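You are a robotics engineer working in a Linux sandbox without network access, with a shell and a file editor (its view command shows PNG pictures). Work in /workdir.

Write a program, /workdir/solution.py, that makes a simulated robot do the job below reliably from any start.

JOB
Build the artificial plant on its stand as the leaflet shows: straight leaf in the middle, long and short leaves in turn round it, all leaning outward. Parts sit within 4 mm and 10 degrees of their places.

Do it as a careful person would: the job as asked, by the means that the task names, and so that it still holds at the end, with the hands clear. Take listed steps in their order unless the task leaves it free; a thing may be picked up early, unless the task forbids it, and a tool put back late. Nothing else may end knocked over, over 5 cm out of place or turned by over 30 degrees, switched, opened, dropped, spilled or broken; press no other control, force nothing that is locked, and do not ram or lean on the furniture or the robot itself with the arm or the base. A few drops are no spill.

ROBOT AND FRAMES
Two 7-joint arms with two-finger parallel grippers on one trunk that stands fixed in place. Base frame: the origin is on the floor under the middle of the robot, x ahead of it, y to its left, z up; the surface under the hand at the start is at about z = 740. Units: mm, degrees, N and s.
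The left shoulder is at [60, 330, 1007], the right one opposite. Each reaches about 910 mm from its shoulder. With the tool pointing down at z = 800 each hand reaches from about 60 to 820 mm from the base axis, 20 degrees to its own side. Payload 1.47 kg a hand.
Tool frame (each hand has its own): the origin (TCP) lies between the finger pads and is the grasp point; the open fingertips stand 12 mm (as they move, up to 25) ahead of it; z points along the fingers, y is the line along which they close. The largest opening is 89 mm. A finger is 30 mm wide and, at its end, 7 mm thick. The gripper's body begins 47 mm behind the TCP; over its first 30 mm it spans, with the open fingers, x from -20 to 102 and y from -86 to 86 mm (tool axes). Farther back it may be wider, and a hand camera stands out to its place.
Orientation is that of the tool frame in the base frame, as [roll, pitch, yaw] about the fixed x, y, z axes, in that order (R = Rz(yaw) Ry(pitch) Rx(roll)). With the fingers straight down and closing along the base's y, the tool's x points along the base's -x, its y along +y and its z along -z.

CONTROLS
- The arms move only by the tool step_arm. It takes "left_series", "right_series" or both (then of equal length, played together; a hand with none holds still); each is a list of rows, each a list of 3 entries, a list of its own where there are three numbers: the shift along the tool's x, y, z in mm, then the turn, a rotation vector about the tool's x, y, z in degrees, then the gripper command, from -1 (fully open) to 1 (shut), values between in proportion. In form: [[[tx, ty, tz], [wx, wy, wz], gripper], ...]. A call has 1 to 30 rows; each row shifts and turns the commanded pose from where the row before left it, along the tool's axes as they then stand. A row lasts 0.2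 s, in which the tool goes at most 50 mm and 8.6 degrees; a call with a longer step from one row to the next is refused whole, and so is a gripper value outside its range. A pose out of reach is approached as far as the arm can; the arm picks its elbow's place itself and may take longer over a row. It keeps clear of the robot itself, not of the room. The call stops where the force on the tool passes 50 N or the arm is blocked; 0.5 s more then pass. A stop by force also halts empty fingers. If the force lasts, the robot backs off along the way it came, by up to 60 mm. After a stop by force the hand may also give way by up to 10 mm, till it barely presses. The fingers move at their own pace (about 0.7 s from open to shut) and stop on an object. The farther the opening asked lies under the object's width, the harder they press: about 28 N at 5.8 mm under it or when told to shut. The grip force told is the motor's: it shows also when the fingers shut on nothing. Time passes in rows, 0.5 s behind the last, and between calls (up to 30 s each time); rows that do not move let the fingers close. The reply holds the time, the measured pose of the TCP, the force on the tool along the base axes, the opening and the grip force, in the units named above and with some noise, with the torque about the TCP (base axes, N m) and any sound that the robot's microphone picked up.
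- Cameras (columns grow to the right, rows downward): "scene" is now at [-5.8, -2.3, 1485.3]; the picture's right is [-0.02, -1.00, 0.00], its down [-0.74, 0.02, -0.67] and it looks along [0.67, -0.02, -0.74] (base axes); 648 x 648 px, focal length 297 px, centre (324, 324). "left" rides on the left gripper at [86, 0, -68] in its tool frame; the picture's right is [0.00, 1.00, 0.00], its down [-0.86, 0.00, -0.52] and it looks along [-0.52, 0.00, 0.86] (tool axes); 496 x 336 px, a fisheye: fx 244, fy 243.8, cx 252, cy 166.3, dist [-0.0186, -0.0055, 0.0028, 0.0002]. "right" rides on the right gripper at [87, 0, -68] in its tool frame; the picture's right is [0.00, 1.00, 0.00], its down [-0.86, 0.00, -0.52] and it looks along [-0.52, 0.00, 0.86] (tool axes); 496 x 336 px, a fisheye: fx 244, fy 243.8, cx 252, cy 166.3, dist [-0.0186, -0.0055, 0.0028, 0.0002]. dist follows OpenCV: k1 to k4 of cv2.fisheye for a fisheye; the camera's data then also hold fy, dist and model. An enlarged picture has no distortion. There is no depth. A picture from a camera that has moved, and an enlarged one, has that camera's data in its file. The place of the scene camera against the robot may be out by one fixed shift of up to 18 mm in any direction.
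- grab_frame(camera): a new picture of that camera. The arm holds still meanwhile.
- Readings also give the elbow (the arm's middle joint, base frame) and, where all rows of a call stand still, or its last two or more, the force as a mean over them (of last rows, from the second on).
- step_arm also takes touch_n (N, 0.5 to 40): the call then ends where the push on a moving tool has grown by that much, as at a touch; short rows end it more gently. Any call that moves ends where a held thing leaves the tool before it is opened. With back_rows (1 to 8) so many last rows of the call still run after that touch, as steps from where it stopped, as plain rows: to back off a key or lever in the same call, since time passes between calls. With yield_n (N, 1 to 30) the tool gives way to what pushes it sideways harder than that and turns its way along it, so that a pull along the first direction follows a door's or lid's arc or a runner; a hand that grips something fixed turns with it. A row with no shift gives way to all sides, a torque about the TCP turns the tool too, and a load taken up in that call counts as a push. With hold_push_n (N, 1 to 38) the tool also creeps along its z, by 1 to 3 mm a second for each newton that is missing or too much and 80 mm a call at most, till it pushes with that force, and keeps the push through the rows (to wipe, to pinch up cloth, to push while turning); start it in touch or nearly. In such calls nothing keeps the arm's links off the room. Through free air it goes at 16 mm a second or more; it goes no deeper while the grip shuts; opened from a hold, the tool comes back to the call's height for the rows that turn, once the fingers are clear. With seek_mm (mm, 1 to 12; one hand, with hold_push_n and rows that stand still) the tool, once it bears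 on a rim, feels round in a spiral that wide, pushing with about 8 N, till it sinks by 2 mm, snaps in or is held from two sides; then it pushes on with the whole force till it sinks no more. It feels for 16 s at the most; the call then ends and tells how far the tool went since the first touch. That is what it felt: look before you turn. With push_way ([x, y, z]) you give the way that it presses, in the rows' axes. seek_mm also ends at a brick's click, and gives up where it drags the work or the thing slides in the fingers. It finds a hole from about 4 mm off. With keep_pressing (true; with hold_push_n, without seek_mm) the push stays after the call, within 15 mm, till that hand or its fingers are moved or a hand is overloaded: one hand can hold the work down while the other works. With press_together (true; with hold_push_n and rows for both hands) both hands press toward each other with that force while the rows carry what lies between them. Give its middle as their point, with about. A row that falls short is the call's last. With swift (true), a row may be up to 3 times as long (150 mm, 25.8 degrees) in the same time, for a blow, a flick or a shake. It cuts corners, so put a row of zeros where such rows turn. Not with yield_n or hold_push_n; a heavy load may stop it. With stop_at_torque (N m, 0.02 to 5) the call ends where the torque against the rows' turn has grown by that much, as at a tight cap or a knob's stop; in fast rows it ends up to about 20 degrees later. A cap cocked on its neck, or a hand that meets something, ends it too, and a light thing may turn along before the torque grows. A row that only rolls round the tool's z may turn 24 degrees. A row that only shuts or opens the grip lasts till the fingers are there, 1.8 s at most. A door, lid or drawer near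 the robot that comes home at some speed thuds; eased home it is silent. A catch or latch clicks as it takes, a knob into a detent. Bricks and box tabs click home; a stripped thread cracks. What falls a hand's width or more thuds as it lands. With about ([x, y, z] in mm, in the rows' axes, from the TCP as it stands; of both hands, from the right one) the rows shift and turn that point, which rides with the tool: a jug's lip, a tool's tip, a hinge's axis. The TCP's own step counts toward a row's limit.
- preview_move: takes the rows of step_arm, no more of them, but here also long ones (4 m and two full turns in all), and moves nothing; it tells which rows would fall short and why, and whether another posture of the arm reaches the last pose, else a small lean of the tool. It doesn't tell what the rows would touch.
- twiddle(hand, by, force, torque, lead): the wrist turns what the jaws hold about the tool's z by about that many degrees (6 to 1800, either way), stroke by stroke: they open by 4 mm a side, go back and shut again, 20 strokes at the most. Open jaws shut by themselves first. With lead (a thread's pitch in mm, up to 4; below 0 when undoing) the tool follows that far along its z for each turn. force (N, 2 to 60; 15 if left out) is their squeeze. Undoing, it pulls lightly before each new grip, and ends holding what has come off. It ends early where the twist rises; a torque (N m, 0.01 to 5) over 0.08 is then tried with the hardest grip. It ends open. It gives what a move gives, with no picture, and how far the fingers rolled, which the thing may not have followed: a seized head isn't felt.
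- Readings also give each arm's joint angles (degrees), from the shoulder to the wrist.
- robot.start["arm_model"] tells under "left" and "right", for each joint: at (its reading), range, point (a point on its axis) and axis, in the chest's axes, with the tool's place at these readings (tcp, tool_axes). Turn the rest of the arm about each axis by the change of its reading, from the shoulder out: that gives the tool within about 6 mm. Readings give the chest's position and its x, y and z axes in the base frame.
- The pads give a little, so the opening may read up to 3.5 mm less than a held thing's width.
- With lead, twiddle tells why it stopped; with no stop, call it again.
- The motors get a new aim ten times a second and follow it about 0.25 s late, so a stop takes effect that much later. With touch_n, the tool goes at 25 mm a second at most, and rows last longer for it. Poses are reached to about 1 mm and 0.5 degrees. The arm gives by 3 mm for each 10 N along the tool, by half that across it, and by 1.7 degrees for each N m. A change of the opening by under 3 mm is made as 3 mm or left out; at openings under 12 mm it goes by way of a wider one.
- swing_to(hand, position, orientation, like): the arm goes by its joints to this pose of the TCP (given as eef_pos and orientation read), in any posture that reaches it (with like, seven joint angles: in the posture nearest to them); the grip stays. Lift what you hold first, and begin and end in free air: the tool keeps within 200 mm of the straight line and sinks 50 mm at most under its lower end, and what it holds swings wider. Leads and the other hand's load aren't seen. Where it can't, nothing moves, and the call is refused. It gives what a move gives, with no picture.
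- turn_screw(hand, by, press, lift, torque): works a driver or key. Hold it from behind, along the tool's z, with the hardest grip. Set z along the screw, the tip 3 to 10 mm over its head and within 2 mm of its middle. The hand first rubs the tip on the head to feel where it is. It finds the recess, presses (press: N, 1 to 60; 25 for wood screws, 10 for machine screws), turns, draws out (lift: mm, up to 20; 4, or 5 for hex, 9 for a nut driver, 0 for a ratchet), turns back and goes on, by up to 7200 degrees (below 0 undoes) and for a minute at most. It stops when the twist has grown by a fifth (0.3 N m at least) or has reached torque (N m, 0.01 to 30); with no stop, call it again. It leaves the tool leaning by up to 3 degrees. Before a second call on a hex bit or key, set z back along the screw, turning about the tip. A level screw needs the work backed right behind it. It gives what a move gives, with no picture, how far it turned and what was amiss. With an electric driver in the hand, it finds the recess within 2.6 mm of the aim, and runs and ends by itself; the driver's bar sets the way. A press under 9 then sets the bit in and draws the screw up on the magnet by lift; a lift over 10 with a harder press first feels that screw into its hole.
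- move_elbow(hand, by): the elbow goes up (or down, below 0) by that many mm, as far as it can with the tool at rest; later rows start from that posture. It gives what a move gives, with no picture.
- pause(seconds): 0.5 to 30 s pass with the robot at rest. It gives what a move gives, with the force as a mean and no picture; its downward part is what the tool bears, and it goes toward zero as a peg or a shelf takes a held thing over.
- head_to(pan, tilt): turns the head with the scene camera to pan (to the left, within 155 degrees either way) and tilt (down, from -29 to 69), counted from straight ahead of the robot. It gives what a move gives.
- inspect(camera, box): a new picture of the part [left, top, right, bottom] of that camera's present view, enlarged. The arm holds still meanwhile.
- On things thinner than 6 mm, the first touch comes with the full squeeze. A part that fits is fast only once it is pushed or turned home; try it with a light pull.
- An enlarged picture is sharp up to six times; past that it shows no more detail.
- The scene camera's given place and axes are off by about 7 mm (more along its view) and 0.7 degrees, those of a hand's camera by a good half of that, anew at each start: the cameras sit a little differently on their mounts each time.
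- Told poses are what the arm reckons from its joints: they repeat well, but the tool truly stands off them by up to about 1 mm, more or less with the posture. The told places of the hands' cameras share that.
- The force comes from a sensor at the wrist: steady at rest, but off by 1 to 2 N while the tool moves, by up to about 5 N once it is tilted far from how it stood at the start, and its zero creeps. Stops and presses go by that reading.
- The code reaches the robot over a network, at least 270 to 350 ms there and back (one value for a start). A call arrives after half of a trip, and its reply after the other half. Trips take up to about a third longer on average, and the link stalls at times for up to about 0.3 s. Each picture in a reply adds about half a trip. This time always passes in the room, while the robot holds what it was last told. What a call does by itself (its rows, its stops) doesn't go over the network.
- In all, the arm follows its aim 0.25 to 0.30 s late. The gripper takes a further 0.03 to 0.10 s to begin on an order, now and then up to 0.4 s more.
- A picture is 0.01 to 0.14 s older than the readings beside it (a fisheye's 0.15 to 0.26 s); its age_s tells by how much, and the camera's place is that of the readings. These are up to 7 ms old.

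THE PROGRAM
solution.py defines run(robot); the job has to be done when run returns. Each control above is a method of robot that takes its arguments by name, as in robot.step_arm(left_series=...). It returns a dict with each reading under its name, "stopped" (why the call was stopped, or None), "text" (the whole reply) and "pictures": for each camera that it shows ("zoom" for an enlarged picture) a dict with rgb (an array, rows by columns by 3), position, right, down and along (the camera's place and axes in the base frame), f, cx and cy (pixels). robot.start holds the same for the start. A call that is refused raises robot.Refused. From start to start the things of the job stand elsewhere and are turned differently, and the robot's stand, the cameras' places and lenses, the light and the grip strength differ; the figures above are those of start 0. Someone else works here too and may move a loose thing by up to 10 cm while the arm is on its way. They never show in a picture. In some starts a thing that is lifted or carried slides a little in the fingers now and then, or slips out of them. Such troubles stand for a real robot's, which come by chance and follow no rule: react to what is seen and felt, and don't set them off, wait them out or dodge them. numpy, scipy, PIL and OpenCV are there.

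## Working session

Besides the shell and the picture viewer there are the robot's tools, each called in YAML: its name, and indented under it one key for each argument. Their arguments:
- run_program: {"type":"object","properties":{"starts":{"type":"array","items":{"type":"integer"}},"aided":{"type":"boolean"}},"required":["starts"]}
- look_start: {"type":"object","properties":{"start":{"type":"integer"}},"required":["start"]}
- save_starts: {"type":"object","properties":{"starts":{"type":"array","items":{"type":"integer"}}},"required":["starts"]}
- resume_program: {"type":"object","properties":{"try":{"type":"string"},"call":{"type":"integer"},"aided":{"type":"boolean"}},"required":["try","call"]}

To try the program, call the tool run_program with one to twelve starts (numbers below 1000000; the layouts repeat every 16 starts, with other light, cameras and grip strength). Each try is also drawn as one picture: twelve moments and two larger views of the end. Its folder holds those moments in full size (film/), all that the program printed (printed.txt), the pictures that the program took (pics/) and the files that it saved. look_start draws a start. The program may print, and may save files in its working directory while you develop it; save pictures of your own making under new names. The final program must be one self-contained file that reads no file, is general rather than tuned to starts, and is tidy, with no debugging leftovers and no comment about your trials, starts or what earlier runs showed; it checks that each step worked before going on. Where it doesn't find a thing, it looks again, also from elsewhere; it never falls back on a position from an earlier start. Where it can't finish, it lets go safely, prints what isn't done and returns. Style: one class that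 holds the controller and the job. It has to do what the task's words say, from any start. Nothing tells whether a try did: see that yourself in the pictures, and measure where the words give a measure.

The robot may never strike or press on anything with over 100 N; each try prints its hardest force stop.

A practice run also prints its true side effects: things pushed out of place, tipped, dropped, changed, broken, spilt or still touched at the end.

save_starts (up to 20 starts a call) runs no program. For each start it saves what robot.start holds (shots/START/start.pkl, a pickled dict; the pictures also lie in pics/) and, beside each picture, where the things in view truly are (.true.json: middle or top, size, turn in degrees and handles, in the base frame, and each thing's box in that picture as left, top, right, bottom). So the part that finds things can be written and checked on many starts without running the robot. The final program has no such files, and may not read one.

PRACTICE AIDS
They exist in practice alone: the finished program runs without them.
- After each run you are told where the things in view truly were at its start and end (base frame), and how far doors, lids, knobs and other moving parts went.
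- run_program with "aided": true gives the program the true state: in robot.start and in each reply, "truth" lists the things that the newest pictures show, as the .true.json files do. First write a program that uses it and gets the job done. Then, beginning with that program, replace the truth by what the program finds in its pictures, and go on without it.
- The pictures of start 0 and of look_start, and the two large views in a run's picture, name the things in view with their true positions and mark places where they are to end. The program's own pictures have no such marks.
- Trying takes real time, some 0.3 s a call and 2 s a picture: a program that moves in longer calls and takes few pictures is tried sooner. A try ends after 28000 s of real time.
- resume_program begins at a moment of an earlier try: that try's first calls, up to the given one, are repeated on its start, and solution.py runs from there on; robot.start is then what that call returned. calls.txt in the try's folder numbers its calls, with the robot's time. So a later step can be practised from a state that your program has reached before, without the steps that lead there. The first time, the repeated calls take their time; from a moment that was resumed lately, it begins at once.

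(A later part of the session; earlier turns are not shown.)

```bash
cd /workdir/dev; cat p3_eye.py
```

```text
    # Pictures

    @staticmethod
    def table_colour(rgb):
        light = np.log(cv2.blur(rgb.astype(np.float32), (5, 5)) + 12).reshape(-1, 3)
        light = light[light.sum(1) > np.percentile(light.sum(1), 65)]
        return np.median(light - light.mean(1, keepdims=True), 0)

    def snap(self, hand, box, skip=()):
        """An enlarged picture as maps of colours, with how near the robot and the things not skipped come in it."""
        shot = self.robot.inspect(camera=hand, box=[int(edge) for edge in box])["pictures"]["zoom"]
        light = np.log(cv2.GaussianBlur(shot["rgb"].astype(np.float32), (0, 0), 0.7) + 12) - self.white[hand]
        tint = light @ np.float32([-1.5, 2.5, -1])
        green, red = np.clip((tint - 0.1) / 0.45, 0, 1), np.clip(-tint / 0.3, 0, 1)
        warmth = light[..., 0] - light[..., 2]
        dark = -light.mean(2) / 0.6
        maps = {"green": green, "red": red, "dark": dark, "grey": dark - 2.5 * red,
                "wood": np.clip((warmth - 0.3) / 0.25, 0, 1) * (red < 0.5) * (green < 0.5)}
        told = facing(shot["position"], shot["along"], shot["right"])
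        view = SimpleNamespace(hand=hand, told=told, camera=told @ self.mount[hand], maps=maps, focal=shot["f"],
                               centre=np.array([shot["cx"], shot["cy"]]) - 0.5, size=light.shape[:2])
        view.robot = np.vstack([self.body(OTHER[hand]), carried(self.tool(hand), gripper(self.state[hand + "_grip_width"])[:-6])])
        return self.shade(view, skip)

    def shade(self, view, names):
        """Notes in a view how near the robot and all but the named things come, and blots out the green of those things."""
        others = {name: thing for name, thing in self.things.items() if name not in names}
        solid = [as_balls(self.cloud(name), 2.5 if thing.kind in BLADES else 5) for name, thing in others.items()]
        green = [as_balls(apply(thing.T, thing.shape.green), 2.2) for thing in others.values() if thing.kind in (*BLADES, "disc")]
        view.depth = np.full(view.size, 1e4, np.float32)
        for balls, share in ((np.vstack([view.robot, *solid]), 1), (np.vstack([np.zeros((0, 4)), *green]), 0)):
            pixels, depths = self.project(view, balls[:, :3])
            radii = balls[:, 3] * view.focal / np.maximum(depths, 1)
            inside = (depths > 25) & (abs(pixels - view.size[0] / 2).max(1) < view.size[0] / 2 + radii)
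            for k in sorted(np.flatnonzero(inside), key=lambda k: -depths[k]):
                cv2.circle(view.depth, (int(pixels[k, 0]), int(pixels[k, 1])), int(radii[k] + 1), float(share * depths[k]), -1)
        return view

    @staticmethod
    def project(view, points):
        back = inverse(view.camera).astype(points.dtype)
        local = (points.reshape(-1, 3) @ back[:3, :3].T + back[:3, 3]).reshape(points.shape)
        return local[..., :2] * (view.focal / np.maximum(local[..., 2:], 1)) + view.centre.astype(points.dtype), local[..., 2]

    def sample(self, view, colour, points):
        """The colour's value at a table of points; not a number where they are hidden or outside the picture."""
        pixels, depths = self.project(view, points)
        pixels = pixels.astype(np.float32)
        values = cv2.remap(view.maps[colour], pixels, None, cv2.INTER_LINEAR, borderValue=np.nan)
        values[depths > cv2.remap(view.depth, pixels, None, cv2.INTER_NEAREST) + 12] = np.nan
        return values

    def blend(self, views, colour, points, least=1):
        """The colour's mean over the views that show each point, if there are enough of them."""
        values = np.array([self.sample(view, colour, points) for view in views])
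        seen = np.isfinite(values).sum(0)
        return np.where(seen >= least, np.nansum(values, 0) / np.maximum(seen, 1), np.nan).astype(np.float32)

    def peek(self, hand, point, radius, skip=()):
        """A picture of a point's surroundings from where the hand is."""
        local = apply(inverse(self.tool(hand) @ CAMERA), point)
        distance = np.linalg.norm(local)
        middle = np.array([252, 166]) + 242 * np.arccos(local[2] / distance) * unit(local[:2])
        half = max(244 * np.arctan(radius / distance), 30)
        middle = np.clip(middle, 30, [466, 306])
        return self.snap(hand, np.clip(np.r_[middle - half, middle + half], 0, [496, 336, 496, 336]), skip)

    def look(self, hand, point, radius, skip=(), ways=(-Z,), distance=270.0, earlier=(), roll=None):
        """Takes the hand's camera to where it sees the point well, nearly along one of the ways and not as earlier."""
        ways, count = unit(ways), 240
        rays = unit(ways[self.random.integers(len(ways), size=count)]
                    + self.random.normal(size=(count, 3)) * self.random.uniform(0, 0.6, (count, 1)))
        ranges = distance * self.random.uniform(1, 1.4, count)
        tools = np.array([facing(point - ray * far, ray, heading(self.random.uniform(0, 7)))
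                          for ray, far in zip(rays, ranges)]) @ pose(turn=-10 * DEG * X) @ inverse(CAMERA)
        postures, cost = self.plan(hand, tools[:, None])
        postures = postures[:, 0]
        sight = self.room(hand, skip, table=False)(as_balls(point - rays[:, None] * np.arange(22, distance, 10)[:, None], 0))
        cost += 0.3 * abs(postures - self.joints(hand)).max(1) * (roll is None) + ranges / distance
        cost += 3 * np.arccos(np.minimum((rays @ ways.T).max(1), 1)) + np.maximum(16 - sight, 0) / 4
        if roll is not None:
            cost += abs(postures[:, 6] - roll)
        for view in earlier:
            cost += 4 * np.exp((rays @ unit(point - view.camera[:3, 3]) - 1) / 0.1)
        cost[(self.posture_gap(hand, postures, self.room(hand)) < 22) | (rays[:, 2] > -0.35)] = np.inf
        for k in np.argsort(cost)[:4]:
            if np.isfinite(cost[k]) and self.travel(hand, postures[k]):
                return [self.peek(hand, point, radius, skip)]
        return []

    def look_round(self, point, radius, skip=(), count=2, distance=270.0):
        """Pictures of a point's surroundings from several sides, by the nearer hand."""
        hand, views = nearer_hand(point), []
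        self.park(OTHER[hand])
        for _ in range(count):
            views += self.look(hand, point, radius, skip, [heading(k) / 2 - Z for k in range(6)], distance, views)
        return views

    # Fitting shapes to pictures

    @staticmethod
    def outline(view, edges):
        """The points of a shape's outline in a view, and the outward direction at each."""
        rays = edges[:, 0] - view.camera[:3, 3]
        first, second = np.einsum("nij,nj->in", edges[:, 1:], rays)
        on = first * second < 0
        return edges[on, 0], unit(edges[on, 1] * abs(second[on, None]) + edges[on, 2] * abs(first[on, None]))

    def borders(self, view, colour, edges, span):
        """Where the colour ends near each outline point that shows: point, direction, offset, contrast, span searched."""
        points, ways = self.outline(view, edges)
        span = np.hypot(span, 3.5 * np.linalg.norm(edges[0, 0] - view.camera[:3, 3]) / view.focal)
        steps = np.linspace(-span, span, 17)
        values = self.sample(view, colour, points[:, None] + ways[:, None] * steps[:, None])
        shown = np.isfinite(values[:, 6:11]).all(1)
        falls = np.nan_to_num(values[shown, :-2] - values[shown, 2:])
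        beside = abs(np.arange(15) - np.argmax(falls * (1 - 0.5 * (steps[1:-1] / span) ** 2), 1)[:, None])
        weights = np.maximum(falls, 0) ** 2 * (beside <= 2)
        offsets = weights @ steps[1:-1] / (weights.sum(1) + 1e-9)
        contrast = np.clip((falls * (beside <= 3)).sum(1) / 1.6, 0, 1)
        return np.column_stack([points[shown], ways[shown], offsets, contrast, np.full(len(offsets), span)])

    def fit(self, shape, T, views, spans, slack):
        """The pose near T at which the shape's outline lies on the pictures' borders, and how much of it does."""
        for span in spans:
            edges = placed(T, shape.edges)
            found = np.vstack([self.borders(view, shape.colour, edges, span) for view in views])
            points, ways, (offsets, contrast, searched) = found[:, :3], found[:, 3:6], found[:, 6:].T
            J = np.hstack([ways, np.cross(points - T[:3, 3], ways)]) * slack / searched[:, None]
            offsets, change = offsets / searched, np.zeros(6)
            for _ in range(3):
                weights = contrast ** 2 / (1 + (5 * (offsets - J @ change)) ** 2)
                change = np.linalg.solve(J.T @ (J * weights[:, None]) + np.eye(6) / 4, J.T @ (weights * offsets))
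            change *= slack
            T = pose(T[:3, 3] + change[:3], pose(turn=change[3:])[:3, :3] @ T[:3, :3])
        return T, (contrast * np.exp(-(3 * offsets) ** 2)).sum() / (len(offsets) + 15)

    def scan(self, kind, T, views, span):
        """The level shift and turn of an upright thing at which its outline has the most contrast."""
        shape, found = SHAPES[kind], []
        shifts = grid(*[np.arange(-span, span + 1, 2)] * 2, [0]).astype(np.float32)[:, None]
        for angle in np.arange(-0.5, 0.5, 1 / 20) * SYMMETRY[kind] if kind in SYMMETRY else [0]:
            turned, total = T @ pose(turn=angle * Z), 0
            for view in views:
                points, ways = (part[::len(part) // 100 + 1] for part in self.outline(view, placed(turned, shape.edges)))
                inner, outer = (self.sample(view, shape.colour, shifts + np.float32(points + ways * k)) for k in (-1.5, 1.5))
                total = total + np.nansum(np.minimum(inner - outer, 0.8), 1)
            found.append((total.max(), shifted(turned, shifts[total.argmax(), 0])))
        return max(found, key=lambda each: each[0])[1]

    def showing(self, views, point, most=5):
        """The views that show the point's surroundings, the nearest first."""
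        probes = point + circle(25, 0, 6)[None]
        views = [view for view in views if np.isfinite(self.sample(view, "dark", probes)).mean() > 0.6]
        return sorted(views, key=lambda view: np.linalg.norm(view.camera[:3, 3] - point))[:most]

    # Finding things

    def enter(self, name, kind, T, shape=None):
        self.things[name] = SimpleNamespace(kind=kind, shape=shape or SHAPES[kind], T=T, hand=None, hold=None, done=False)
        self.put(name, T)

    def find_table(self, views):
        """How far inside the table's edge each cell lies."""
        dark = self.blend(views, "dark", CELLS)
        bright = ndimage.binary_opening(dark < np.nanpercentile(dark, 40) + 1, iterations=2)
        labels = ndimage.label(bright & (self.blend(views, "green", CELLS) < 0.15))[0]
        top = labels == np.bincount(labels[labels > 0]).argmax()
        inside = cv2.fillConvexPoly(np.zeros(top.shape, np.uint8), cv2.convexHull(np.argwhere(top)[:, ::-1]), 1)
        self.inset = ndimage.distance_transform_edt(np.pad(inside, 1))[1:-1, 1:-1] * CELL

    def find_upright(self, kind, views, alone=False):
        """Looks all over the table for the stand, the pot, the weight or the disc; alone judges by single views."""
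        height, rings = TARGETS[kind]
        radius, score, layers = np.hypot(*np.mgrid[-30:31, -30:31]) * CELL, 0, {}
        for colour, inner, outer, weight in rings:
            if colour not in layers:
                layer = self.blend(views, colour, CELLS + np.float32(height * Z))
                layers[colour] = np.nan_to_num(layer, nan=np.nanmedian(layer))
            ring = np.float32((radius >= inner) & (radius <= outer))
            score = score + weight * cv2.filter2D(layers[colour], -1, ring / ring.sum())
        peaks = (score == ndimage.maximum_filter(score, 15)) & (self.inset > 25)
        found = [(None, 0)]
        guesses = [pose(cell + (kind == "disc") * DISC_HEIGHT * Z) for cell in CELLS[peaks][np.argsort(-score[peaks])[:12]]]
        if kind in SEATS and kind == self.remaining()[0]:
            guesses.append(self.seats(kind)[0])
        for T in guesses:
            near = self.showing(views, T[:3, 3] + (kind != "disc") * height * Z, 1 if alone else 4)
            if near:
                found.append(self.fit(SHAPES[kind], self.scan(kind, T, near, 14 if alone else 6), near, [3, 1, 1], FLAT))
        T, match = max(found, key=lambda each: each[1])
        self.log(kind, [round(f[1], 2) for f in found[1:]])
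        if match > 0.25:
            self.enter(kind, kind, T)

    def find_leaflet(self, views):
        places, found = CELLS[len(CELLS) // 2::2, ::2], []
        for angle in np.arange(-24, 25, 4) * DEG:
            T = pose(turn=angle * Z)
            score = sum(cv2.blur(np.nan_to_num(self.blend(views, colour, places + np.float32(apply(T, board(across, up))))), (2, 2))
                        for colour, across, up in PRINT)
            found.append((score.max(), shifted(T, places.reshape(-1, 3)[score.argmax()])))
        match, T = max(found, key=lambda each: each[0])
        self.log("leaflet", match)
        if match > 0.35 * len(PRINT):
            self.enter("leaflet", "leaflet", T)

    def find_racks(self, views):
        wood = ndimage.binary_opening(self.blend(views, "wood", CELLS + np.float32(28 * Z)) > 0.6, iterations=2)
        labels, count = ndimage.label(ndimage.binary_closing(wood, np.ones((13, 13))) & (self.inset > 0))
        for label in range(1, count + 1):
            if (labels == label).sum() * CELL ** 2 > 3000:
                middle, size, angle = cv2.minAreaRect(CELLS[labels == label][:, :2].copy())
                points = grid(*[np.linspace(-side / 2, side / 2, int(side / 6) + 2) for side in size], [2, 10, 19, 28])
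                rim = (abs(points[:, :2]) == np.divide(size, 2)).any(1)
                self.enter(f"rack {label}", "rack", pose([*middle, TABLE], angle * DEG * Z),
                           SimpleNamespace(cloud=points[rim | (points[:, 2] == 28)]))

    def green_space(self, views):
        """The points of space that are green in nearly every view that shows them."""
        cells, points = CELLS[self.inset > 0], []
        for height in np.arange(4, 215, 4):
            layer = (cells + np.float32(height * Z))[:len(cells) // 100 * 100].reshape(-1, 100, 3)
            points.append(layer[self.blend(views, "green", layer, 2) > 0.68])
        points = self.random.permutation(np.vstack(points).astype(float))[:30000]
        for name, thing in self.things.items():
            if thing.kind == "disc" or thing.kind == "leaflet" or thing.done:
                points = points[cKDTree(self.cloud(name)).query(points)[0] > (6 if thing.kind == "disc" else 16)]
        return points

    def streak(self, points):
        """Which of the points lie along the best straight run of them, low ones counting most."""
        worth = np.exp((TABLE - points[:, 2]) / 40) + 0.1
        ends = points[self.random.choice(len(points), (2, 4000), p=worth / worth.sum())]
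        ends = ends[:, abs(np.linalg.norm(ends[1] - ends[0], axis=1) - 90) < 60][:, :250]
        best = np.linalg.norm(points - points[0], axis=1) < 20
        for start, end in zip(*ends):
            relative = points - (start + end) / 2
            along = relative @ unit(end - start)
            near = ((relative ** 2).sum(1) - along ** 2 < 14 ** 2) & (abs(along) < 130)
            if worth @ near > worth @ best:
                runs = ndimage.label(np.histogram(along[near], 26, (-130, 130))[0])[0]
                run = runs[np.clip((along + 130) // 10, 0, 25).astype(int)]
                near &= run == np.bincount(run[near]).argmax()
                best = near if worth @ near > worth @ best else best
        return best

    def best_fit(self, guesses, views, slack=FREE):
        """The kind, pose and match of the guess that fits best."""
        fits = [(kind, T, 0) for kind, T in guesses]
        for spans, keep in (([12, 8, 5], 10), ([5, 4, 3, 2], 3), ([2, 1.5, 1.5, 1.5], 1)):
            fits = [(kind, *self.fit(SHAPES[kind], T, views, spans, slack)) for kind, T, _ in fits]
            fits = [(kind, T, match - max(TABLE - 3 - apply(T, SHAPES[kind].cloud)[:, 2].min(), 0) / 40) for kind, T, match in fits]
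            fits = sorted(fits, key=lambda each: -each[2])[:keep]
        return fits[0]

    @staticmethod
    def leaf_guesses(middle, axis, shifts):
        """Leaves of all kinds along an axis through this middle, both ways round and in several turns about it."""
        for kind in BLADES:
            chord = facing(midrib(kind, 0.42)[:3, 3], midrib(kind, 1)[:3, 3] + PEG * Z, X)
            for way, roll, shift in grid([1, -1], np.arange(0, 180 if kind == "straight" else 360, 60) * DEG, shifts):
                yield kind, facing(middle, way * axis, np.cross(axis, Z + 0.2 * X)) @ pose(shift * Z, roll * Z) @ inverse(chord)

    def find_leaves(self, views):
        """Explains the green in the views by leaves, the plainest first, and looks closer where it is in doubt."""
        points = self.green_space([self.shade(view, ()) for view in views])
        for _ in range(16):
            wanted = [kind for kind in BLADES if kind in self.missing()]
            if not wanted or len(points) < 30:
                break
            run = self.streak(points)
            middle = points[run].mean(0)
            axis = np.linalg.svd(points[run] - middle, full_matrices=False)[2][0]
            near = self.showing([self.shade(view, ()) for view in self.showing(views, middle, 6)], middle, 6)
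            kind, T, match = self.best_fit(self.leaf_guesses(middle, axis, [0]), near) if near else (None, None, 0)
            self.log("leaf", len(points), run.sum(), middle.round(), axis.round(2), len(near), kind, round(match, 2))
            if match < 0.56:
                closer = self.look_round(middle, 130, distance=330)
                near = closer + near[:4 - len(closer)]
                kind, T, match = self.best_fit(self.leaf_guesses(middle, axis, [-35, 0, 35]), near) if near else (None, None, 0)
                self.log("  closer", len(closer), kind, round(match, 2))
                for view in closer:
                    run |= self.sample(view, "green", points[:, None])[:, 0] < 0.2
            if match > 0.45 and kind in wanted:
                name = next(name for name in (f"{kind} leaf {k}" for k in (1, 2, 3)) if name not in self.things)
                self.enter(name, kind, T)
                self.things[name].done = self.seated(name)
                rays = [cKDTree(unit(self.cloud(name) - view.camera[:3, 3])).query(unit(points - view.camera[:3, 3]))[0] for view in near]
                run = np.mean(np.array(rays) < 0.012, 0) > 0.45
            points = points[~run]

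    def named(self, kind):
        return [name for name, thing in self.things.items() if thing.kind == kind]

    # Calibration of the hands' cameras

    def disc_marks(self, view, T):
        """Where the six slots of a disc near T show in a view, or None."""
        T = self.fit(SHAPES["disc"], self.scan("disc", T, [view], 16), [view], [3, 2], FLAT)[0]
        T, match = self.fit(SHAPES["disc"], T, [view], [2, 1, 0.5, 0.5], FREE / 3)
        return self.project(view, apply(T, circle(SLOT_RADIUS, 0, 6)))[0] if match > 0.35 else None

    def adjust(self, batches):
        """The cameras' places on their mounts, and the disc's in each batch of views, that agree best; and the misfit."""
        def errors(x):
            mounts, rows = {hand: pose(x[k:k + 3], x[k + 3:k + 6]) for hand, k in zip(SIDE, (0, 6))}, []
            for (T, views), change in zip(batches, x[12:].reshape(-1, 6)):
                slots = apply(T @ pose(change[:3], change[3:]), circle(SLOT_RADIUS, 0, 6))
                for view in views:
                    view.camera = view.told @ mounts[view.hand]
                    pixels, depths = self.project(view, slots)
                    error = (pixels - view.marks) * depths[:, None] / view.focal
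                    rows += [error.mean(0) / 0.6, (error - error.mean(0)).ravel() / 0.15]
            return np.concatenate(rows + [x / scale])
        scale = np.concatenate([[4, 4, 4, 0.01, 0.01, 0.01]] * 2 + [[50, 50, 2, 0.02, 0.02, 1]] * len(batches))
        x = least_squares(errors, 0 * scale, x_scale=scale).x
        last = errors(x)[:-len(x)].reshape(-1, 14)[-len(batches[-1][1]):]
        mounts = {hand: pose(x[k:k + 3], x[k + 3:k + 6]) for hand, k in zip(SIDE, (0, 6))}
        return mounts, batches[-1][0] @ pose(x[-6:-3], x[-3:]), 0.6 * np.sqrt(np.mean(last[:, :2] ** 2))
```

```bash
cd /workdir/dev; sed -n 1,290p p4_job.py
```

```text
    def calibrate(self, distance):
        """Looks at the disc from several sides with both hands, and takes the cameras' places and the disc's from that."""
        disc, views = self.things["disc"], []
        for hand in SIDE:
            self.park(OTHER[hand])
            own = []
            for roll in np.radians([-130, -45, 45, 130]):
                own += self.look(hand, disc.T[:3, 3], 76, ["disc"], distance=distance, earlier=own, roll=roll)
            views += own
        for view in views:
            view.marks = self.disc_marks(view, disc.T)
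        views = [view for view in views if view.marks is not None]
        self.require(all(sum(view.hand == hand for view in views) > 2 for hand in SIDE), "the disc is not where it was seen")
        mounts, T, misfit = self.adjust(self.batches + [(disc.T, views)])
        self.log("calibrate", len(views), misfit, T[:3, 3], T[:3, 2] / DEG, [(m[:3, 3], turn_of(m) / DEG) for m in mounts.values()])
        self.require(misfit < 1.1, "the views of the disc disagree")
        self.mount, disc.T = mounts, T
        for view in views:
            del view.maps, view.depth
        self.batches.append((T, views))

    # The survey

    def survey(self, spread):
        """Pictures the table from above, and finds anew everything that is not yet built in."""
        views, loose = [], [name for name, thing in self.things.items() if not thing.done]
        for hand in SIDE:
            self.park(hand)
        for hand in SIDE:
            self.park(OTHER[hand])
            for x, y, z, slant in STATIONS:
                place = np.array([x, y * SIDE[hand], z]) + spread * self.random.uniform(-1, 1, 3) * [1, 1, 0.4]
                if self.reach(hand, facing(place, [slant, 0, -1], -Y) @ inverse(CAMERA)):
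                    views += [self.snap(hand, tile, loose) for tile in TILES]
        self.require(len(views) > 6, "the table could not be surveyed")
        self.floor = TABLE + 215
        for name in loose:
            del self.things[name]
        if self.inset is None:
            self.find_table(views)
        self.find_leaflet(views)
        if not self.batches:
            self.find_upright("disc", views, alone=True)
            self.require("disc" in self.things, "the disc was not found")
            self.calibrate(330)
            del self.things["disc"]
            for view in views:
                view.camera = view.told @ self.mount[view.hand]
            self.find_leaflet(views)
        for kind in TARGETS:
            if kind not in self.things:
                self.find_upright(kind, views)
        self.find_racks(views)
        self.find_leaves(views)
        self.floor = TABLE

    def missing(self):
        return [kind for kind in dict.fromkeys(STEPS) if len(self.named(kind)) < STEPS.count(kind)]

    def remaining(self):
        steps = list(STEPS)
        for thing in self.things.values():
            if thing.done:
                steps.remove(thing.kind)
        return steps

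    def middle(self, name):
        """The middle of a thing and the radius of a ball round it."""
        cloud = self.cloud(name)
        middle = (cloud.min(0) + cloud.max(0)) / 2
        return middle, np.linalg.norm(cloud - middle, axis=1).max()

    def refit(self, name, views, slack=FREE):
        """Fits a thing anew to these views, and tells whether it is there."""
        thing, middle = self.things[name], self.middle(name)[0]
        if not views:
            return False
        views = [self.shade(view, [name]) for view in views]
        guesses = [(thing.kind, shifted(pose(turn=change[3:]) @ shifted(thing.T, -middle), middle + change[:3]))
                   for change in self.random.normal(size=(12, 6)) * slack / 2.5]
        T, match = self.fit(thing.shape, thing.T, views, [4, 3, 2, 1.5, 1.5], slack)
        _, other, rival = self.best_fit(guesses, views, slack)
        if rival > 1.1 * match:
            T, match = other, rival
        self.log("refit", name, len(views), round(match, 2), (T - thing.T)[:3, 3], apart(T, thing.T)[1] / DEG)
        if match > 0.22:
            self.put(name, T)
        return match > 0.22

    def put(self, name, T):
        """Notes where a thing is."""
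        thing = self.things[name]
        thing.T = shifted(T, max(TABLE - apply(T, thing.shape.cloud)[:, 2].min(), 0) * Z)
        if thing.hand:
            thing.hold = inverse(self.tool(thing.hand)) @ thing.T

    def examine(self, name, slack=FREE):
        """Looks at a thing closely from two sides, and tells whether it is about where it was thought to be."""
        middle, radius = self.middle(name)
        return self.refit(name, self.look_round(middle, radius + 15, [name]), slack)

    # The places of the parts

    def choose_site(self):
        """Where to build: near the front of the table, where both hands reach from above and little is in the way."""
        cells = CELLS[::2, ::2][self.inset[::2, ::2] > 100]
        cost = np.hypot(cells[:, 0] - 350, 2 * cells[:, 1]) / 50
        for name, thing in self.things.items():
            if name != "stand":
                distances = cKDTree(self.cloud(name)[:, :2]).query(cells[:, :2])[0]
                cost += (distances < SITE_RADIUS + 6) * (1.5 if thing.kind in STEPS else 100)
        return cells[np.argmin(cost)].astype(float)

    def seats(self, kind):
        """The poses that are right for a part of this kind and not yet taken."""
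        if kind in BLADES:
            taken = [thing.T for thing in self.things.values() if thing.done and thing.kind == kind]
            return np.array([T for T in self.things["disc"].T @ leaf_seats(kind) if all(apart(T, leaf)[0] > 15 for leaf in taken)])
        yaw = yaw_of(self.things["stand"].T)
        if kind == "stand":
            return np.array([pose(self.site, (yaw + turn) * Z) for turn in np.radians([0, -20, 20])])
        base, height, _ = SEATS[kind]
        turns = np.radians(np.arange(0, 360, 60 if kind == "disc" else 15))
        return np.array([pose(self.things[base].T[:3, 3] + height * Z, (yaw + turn) * Z) for turn in turns])

    def seated(self, name):
        """Whether a part sits in a place that is right for it."""
        thing = self.things[name]
        if thing.kind in BLADES and self.remaining()[0] not in BLADES:
            return False
        return any(close(T, thing.T, 3.5 if thing.kind in BLADES else 4.5, 10) for T in self.seats(thing.kind))

    # Taking and putting

    @staticmethod
    def require(condition, trouble):
        if not condition:
            raise Trouble(trouble)

    def grasp_options(self, name):
        """The tool poses that may take a thing, their costs, and the openings before the grip."""
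        thing = self.things[name]
        if thing.kind in TARGETS:
            poses, costs = upright_grasps(thing.kind)
            return thing.T @ poses, costs, np.full(len(poses), GRIPS[thing.kind][0])
        poses, costs, ends = (column[(thing.T @ COLLAR_GRASPS[0])[:, 2, 2] < -0.4] for column in COLLAR_GRASPS)
        blade = cKDTree(thing.shape.cloud[thing.shape.cloud[:, 2] > 36])
        balls = carried(poses, gripper(18)[gripper(18)[:, 3] > 8])
        clear = (blade.query(balls[..., :3])[0] - balls[..., 3]).min(1) > 2
        costs = costs + 4 * (self.hands_gap(thing.kind, poses).max(1) < 8)
        poses, costs, openings = poses[clear], costs[clear], GRIPS[thing.kind][0] + (ends[clear] - 12) / 2
        if thing.T[2, 2] > 0.9:
            poses, costs, openings = np.vstack([poses, blade_grasps(thing.kind)]), np.r_[costs, 0, 0], np.r_[openings, 26, 26]
        return thing.T @ poses, costs, openings

    @staticmethod
    def hands_gap(kind, grasps):
        """The gap between a hand at each of these grasps on a leaf and the other hand at each grasp on its blade."""
        first, gaps = carried(grasps, gripper(34)[::2]), []
        for second in carried(blade_grasps(kind), gripper(26)):
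            distances = cdist(first[..., :3].reshape(-1, 3), second[:, :3]) - second[:, 3]
            gaps.append((distances.min(1).reshape(first.shape[:2]) - first[..., 3]).min(1))
        return np.column_stack(gaps)

    def choose_grasp(self, name):
        """The best way to take a thing, with its cost, or None."""
        poses, costs, openings = self.grasp_options(name)
        best = None
        for hand in SIDE:
            other = self.body(OTHER[hand], self.rest[OTHER[hand]])
            gap, cost = self.room(hand, [name], other, table=False), np.full(len(poses), np.inf)
            for opening in set(openings):
                balls = carried(poses, gripper(opening))
                some = np.flatnonzero((openings == opening) & ((balls[..., 2] - balls[..., 3]).min(1) > TABLE + 0.8))
                gaps = np.min([gap(carried(poses[some] @ pose(-back * Z), gripper(opening))) for back in (0, 20, 60)], 0)
                cost[some] = np.where(gaps > 0, costs[some] + 3 * np.exp(-gaps / 3), np.inf)
            some = np.flatnonzero(np.isfinite(cost))
            if not len(some):
                continue
            tracks = np.stack([poses[some], poses[some] @ pose(-60 * Z), shifted(poses[some], 45 * Z)], 1)
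            postures, strain = self.plan(hand, tracks)
            strain[self.room(hand, (), other)(self.arm_balls(hand, postures[:, 0])) < 10] = np.inf
            k = np.argmin(strain + cost[some])
            total = strain[k] + cost[some[k]]
            if np.isfinite(total) and (best is None or total < best.cost):
                best = SimpleNamespace(hand=hand, cost=total, opening=openings[some[k]], posture=postures[k, 1],
                                       pose=inverse(self.things[name].T) @ poses[some[k]])
        return best

    def holds(self, hand):
        return self.state[hand + "_grip_width"] > 0.8 and self.opening[hand] == 0

    def take(self, name, grasp):
        thing, hand = self.things[name], grasp.hand
        planned = thing.T
        self.log("grasp", name, hand, grasp.cost, grasp.opening, (thing.T @ grasp.pose)[:3, 2], np.degrees(grasp.posture))
        self.park(OTHER[hand])
        self.jaws(hand, grasp.opening)
        self.require(self.travel(hand, grasp.posture), f"the way to the {name} is blocked")
        there = self.refit(name, [self.peek(hand, *self.middle(name), [name])], FLAT / 10)
        self.require(there and close(thing.T, planned, 6, 6), f"the {name} has moved")
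        goal = thing.T @ grasp.pose
        self.move(hand, goal @ pose(-35 * Z))
        self.move(hand, goal, 2.5, touch_n=4)
        self.require(close(self.tool(hand), goal, 3.5, 3), f"the fingers met something on their way to the {name}")
        width = self.jaws(hand, 0)
        self.require(GRIPS[thing.kind][1] < width < GRIPS[thing.kind][2], f"the fingers missed the {name}")
        thing.hand, thing.hold = hand, inverse(self.tool(hand)) @ thing.T
        self.move(hand, shifted(goal, 45 * Z), 12)
        self.require(self.holds(hand), f"the {name} slipped out")

    def bring(self, name, goals, height, skip=()):
        """Carries a held thing to this height over the best of these poses, and tells which that is."""
        hand = self.things[name].hand
        tools = goals @ inverse(self.things[name].hold)
        postures, cost = self.plan(hand, np.stack([shifted(tools, height * Z), tools, tools @ pose(-55 * Z)], 1))
        gaps = np.minimum(self.room(hand, table=False)(carried(tools, gripper(self.state[hand + "_grip_width"] + 14))),
                          self.room(hand, skip, table=False)(carried(tools, self.hand_balls(hand))))
        cost += np.where(gaps > 1, 2 * np.exp(-abs(gaps) / 25), np.inf) + 0.5 * abs(postures[:, 0] - self.joints(hand)).max(1)
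        k = np.argmin(cost)
        self.require(np.isfinite(cost[k]), f"the {name} cannot be put down from this grip")
        self.require(self.travel(hand, postures[k, 0]) and self.holds(hand), f"the {name} was not brought to its place")
        return goals[k]

    def lower(self, name, goal):
        """Lowers a held thing to a pose till it bears on something, and tells how far above that pose it stopped."""
        thing = self.things[name]
        tool, height = goal @ inverse(thing.hold), (thing.T - goal)[2, 3]
        self.move(thing.hand, shifted(tool, height * Z))
        if self.move(thing.hand, shifted(tool, min(height, 8) * Z), 2.5, touch_n=4):
            self.move(thing.hand, shifted(tool, -5 * Z), 1.0, touch_n=4)
        self.require(self.holds(thing.hand), f"the {name} slipped out")
        self.log("above", (thing.T - goal)[2, 3])
        return (thing.T - goal)[2, 3]

    def let_go(self, hand, back=60.0, wider=16.0):
        self.jaws(hand, min(self.state[hand + "_grip_width"] + wider, OPEN))
        for thing in self.things.values():
            thing.hand = None if thing.hand == hand else thing.hand
        self.move(hand, self.tool(hand) @ pose(-back * Z), 15)

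    def set_aside(self, name):
        """Lays a held thing down on a free part of the table, away from the plant."""
        thing, cells, goals = self.things[name], CELLS[self.inset > 130], []
        away = np.linalg.norm(cells - self.site, axis=1)
        cells = cells[(away > 230) & (cells[:, 0] < 640) & (cells[:, 1] * SIDE[thing.hand] > -50)]
        for cell in self.random.choice(cells, 600 if thing.kind in BLADES else 100):
            tilt = self.random.normal(size=3) * [0.6, 0.6, 0]
            T = pose(turn=self.random.uniform(0, 7) * Z)
            if thing.kind in BLADES:
                T = T @ pose(turn=tilt) @ pose(turn=np.pi * X) @ thing.hold
            cloud, balls = apply(T, thing.shape.cloud), carried(T @ inverse(thing.hold), gripper(36))
            lowest = min(cloud[:, 2].min(), (balls[:, 2] - balls[:, 3]).min() - 1)
            goals.append((cloud[:, 2].max() - lowest, shifted(T, cell - [*cloud.mean(0)[:2], lowest])))
        goals.sort(key=lambda each: each[0])
        goal = self.bring(name, np.array([T for _, T in goals[:100]]), 45)
        self.lower(name, goal)
        self.let_go(thing.hand)

    def drag_ways(self, name, hand):
        """Free ways of two legs over the table that bring a leaf's collar within reach and into the open, the best first."""
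        others = [other for other in self.things if other != name]
        anything, fixed = (cKDTree(np.vstack([self.cloud(other) for other in some]))
                           for some in (others, [other for other in others if self.things[other].kind not in BLADES]))
        legs = self.random.normal(size=(3000, 2, 3)) * self.random.uniform(0, 130, (3000, 2, 1)) * [1, 1, 0]
        collars, cloud = self.things[name].T[:3, 3] + legs.sum(1), self.cloud(name)[::9]
        cost = np.maximum(np.hypot(*(collars - self.arms[hand].points[0])[:, :2].T) - 690, 0) / 20
        cost += np.maximum(55 - anything.query(collars)[0], 0) / 6 + np.linalg.norm(legs, axis=2).sum(1) / 150
        for first, second in legs[np.argsort(cost)]:
            way = np.vstack([np.linspace(0, first, 12), np.linspace(first, first + second, 12)[1:]])
            gaps = fixed.query(cloud + way[:, None], distance_upper_bound=20)[0].min(1)
            inset = ndimage.map_coordinates(self.inset, ((cloud + way[-1] - CELLS[0, 0])[:, :2] / CELL).T, order=0)
            if gaps.min() > min(gaps[0] - 1.5, 10) and inset.min() > 30 and np.linalg.norm(way[-1]) > 20:
                yield way

    def drag(self, name):
        """Presses a fingertip on a leaf that cannot be gripped where it lies, and draws it to where it can."""
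        thing, middle, count = self.things[name], self.middle(name)[0], 300
        hand = nearer_hand(middle)
        self.park(OTHER[hand])
        shares, tilts = self.random.uniform(0.1, 0.7, count), self.random.uniform(12, 66, count) * DEG
        bearings = np.arctan2(*(middle - self.arms[hand].points[0])[1::-1]) + self.random.normal(size=count) * 0.25 / tilts
        tools = np.array([facing((thing.T @ midrib(thing.kind, share))[:3, 3], np.tan(tilt) * heading(bearing) - Z, Z)
                          for share, tilt, bearing in zip(shares, tilts, bearings)]) @ pose([15, 0, -fingertip(0)])
        cost = self.plan(hand, tools[:, None])[1] + tilts + 4 * abs(shares - 0.3)
        tools = tools[np.argsort(cost)[:min(np.isfinite(cost).sum(), 60)]]
        self.require(len(tools), f"the {name} is out of reach")
        gap = self.room(hand, [other for other in self.things if other == name or self.cloud(other)[:, 2].max() < TABLE + 15], table=False)
        for way, _ in zip(self.drag_ways(name, hand), range(40)):
```

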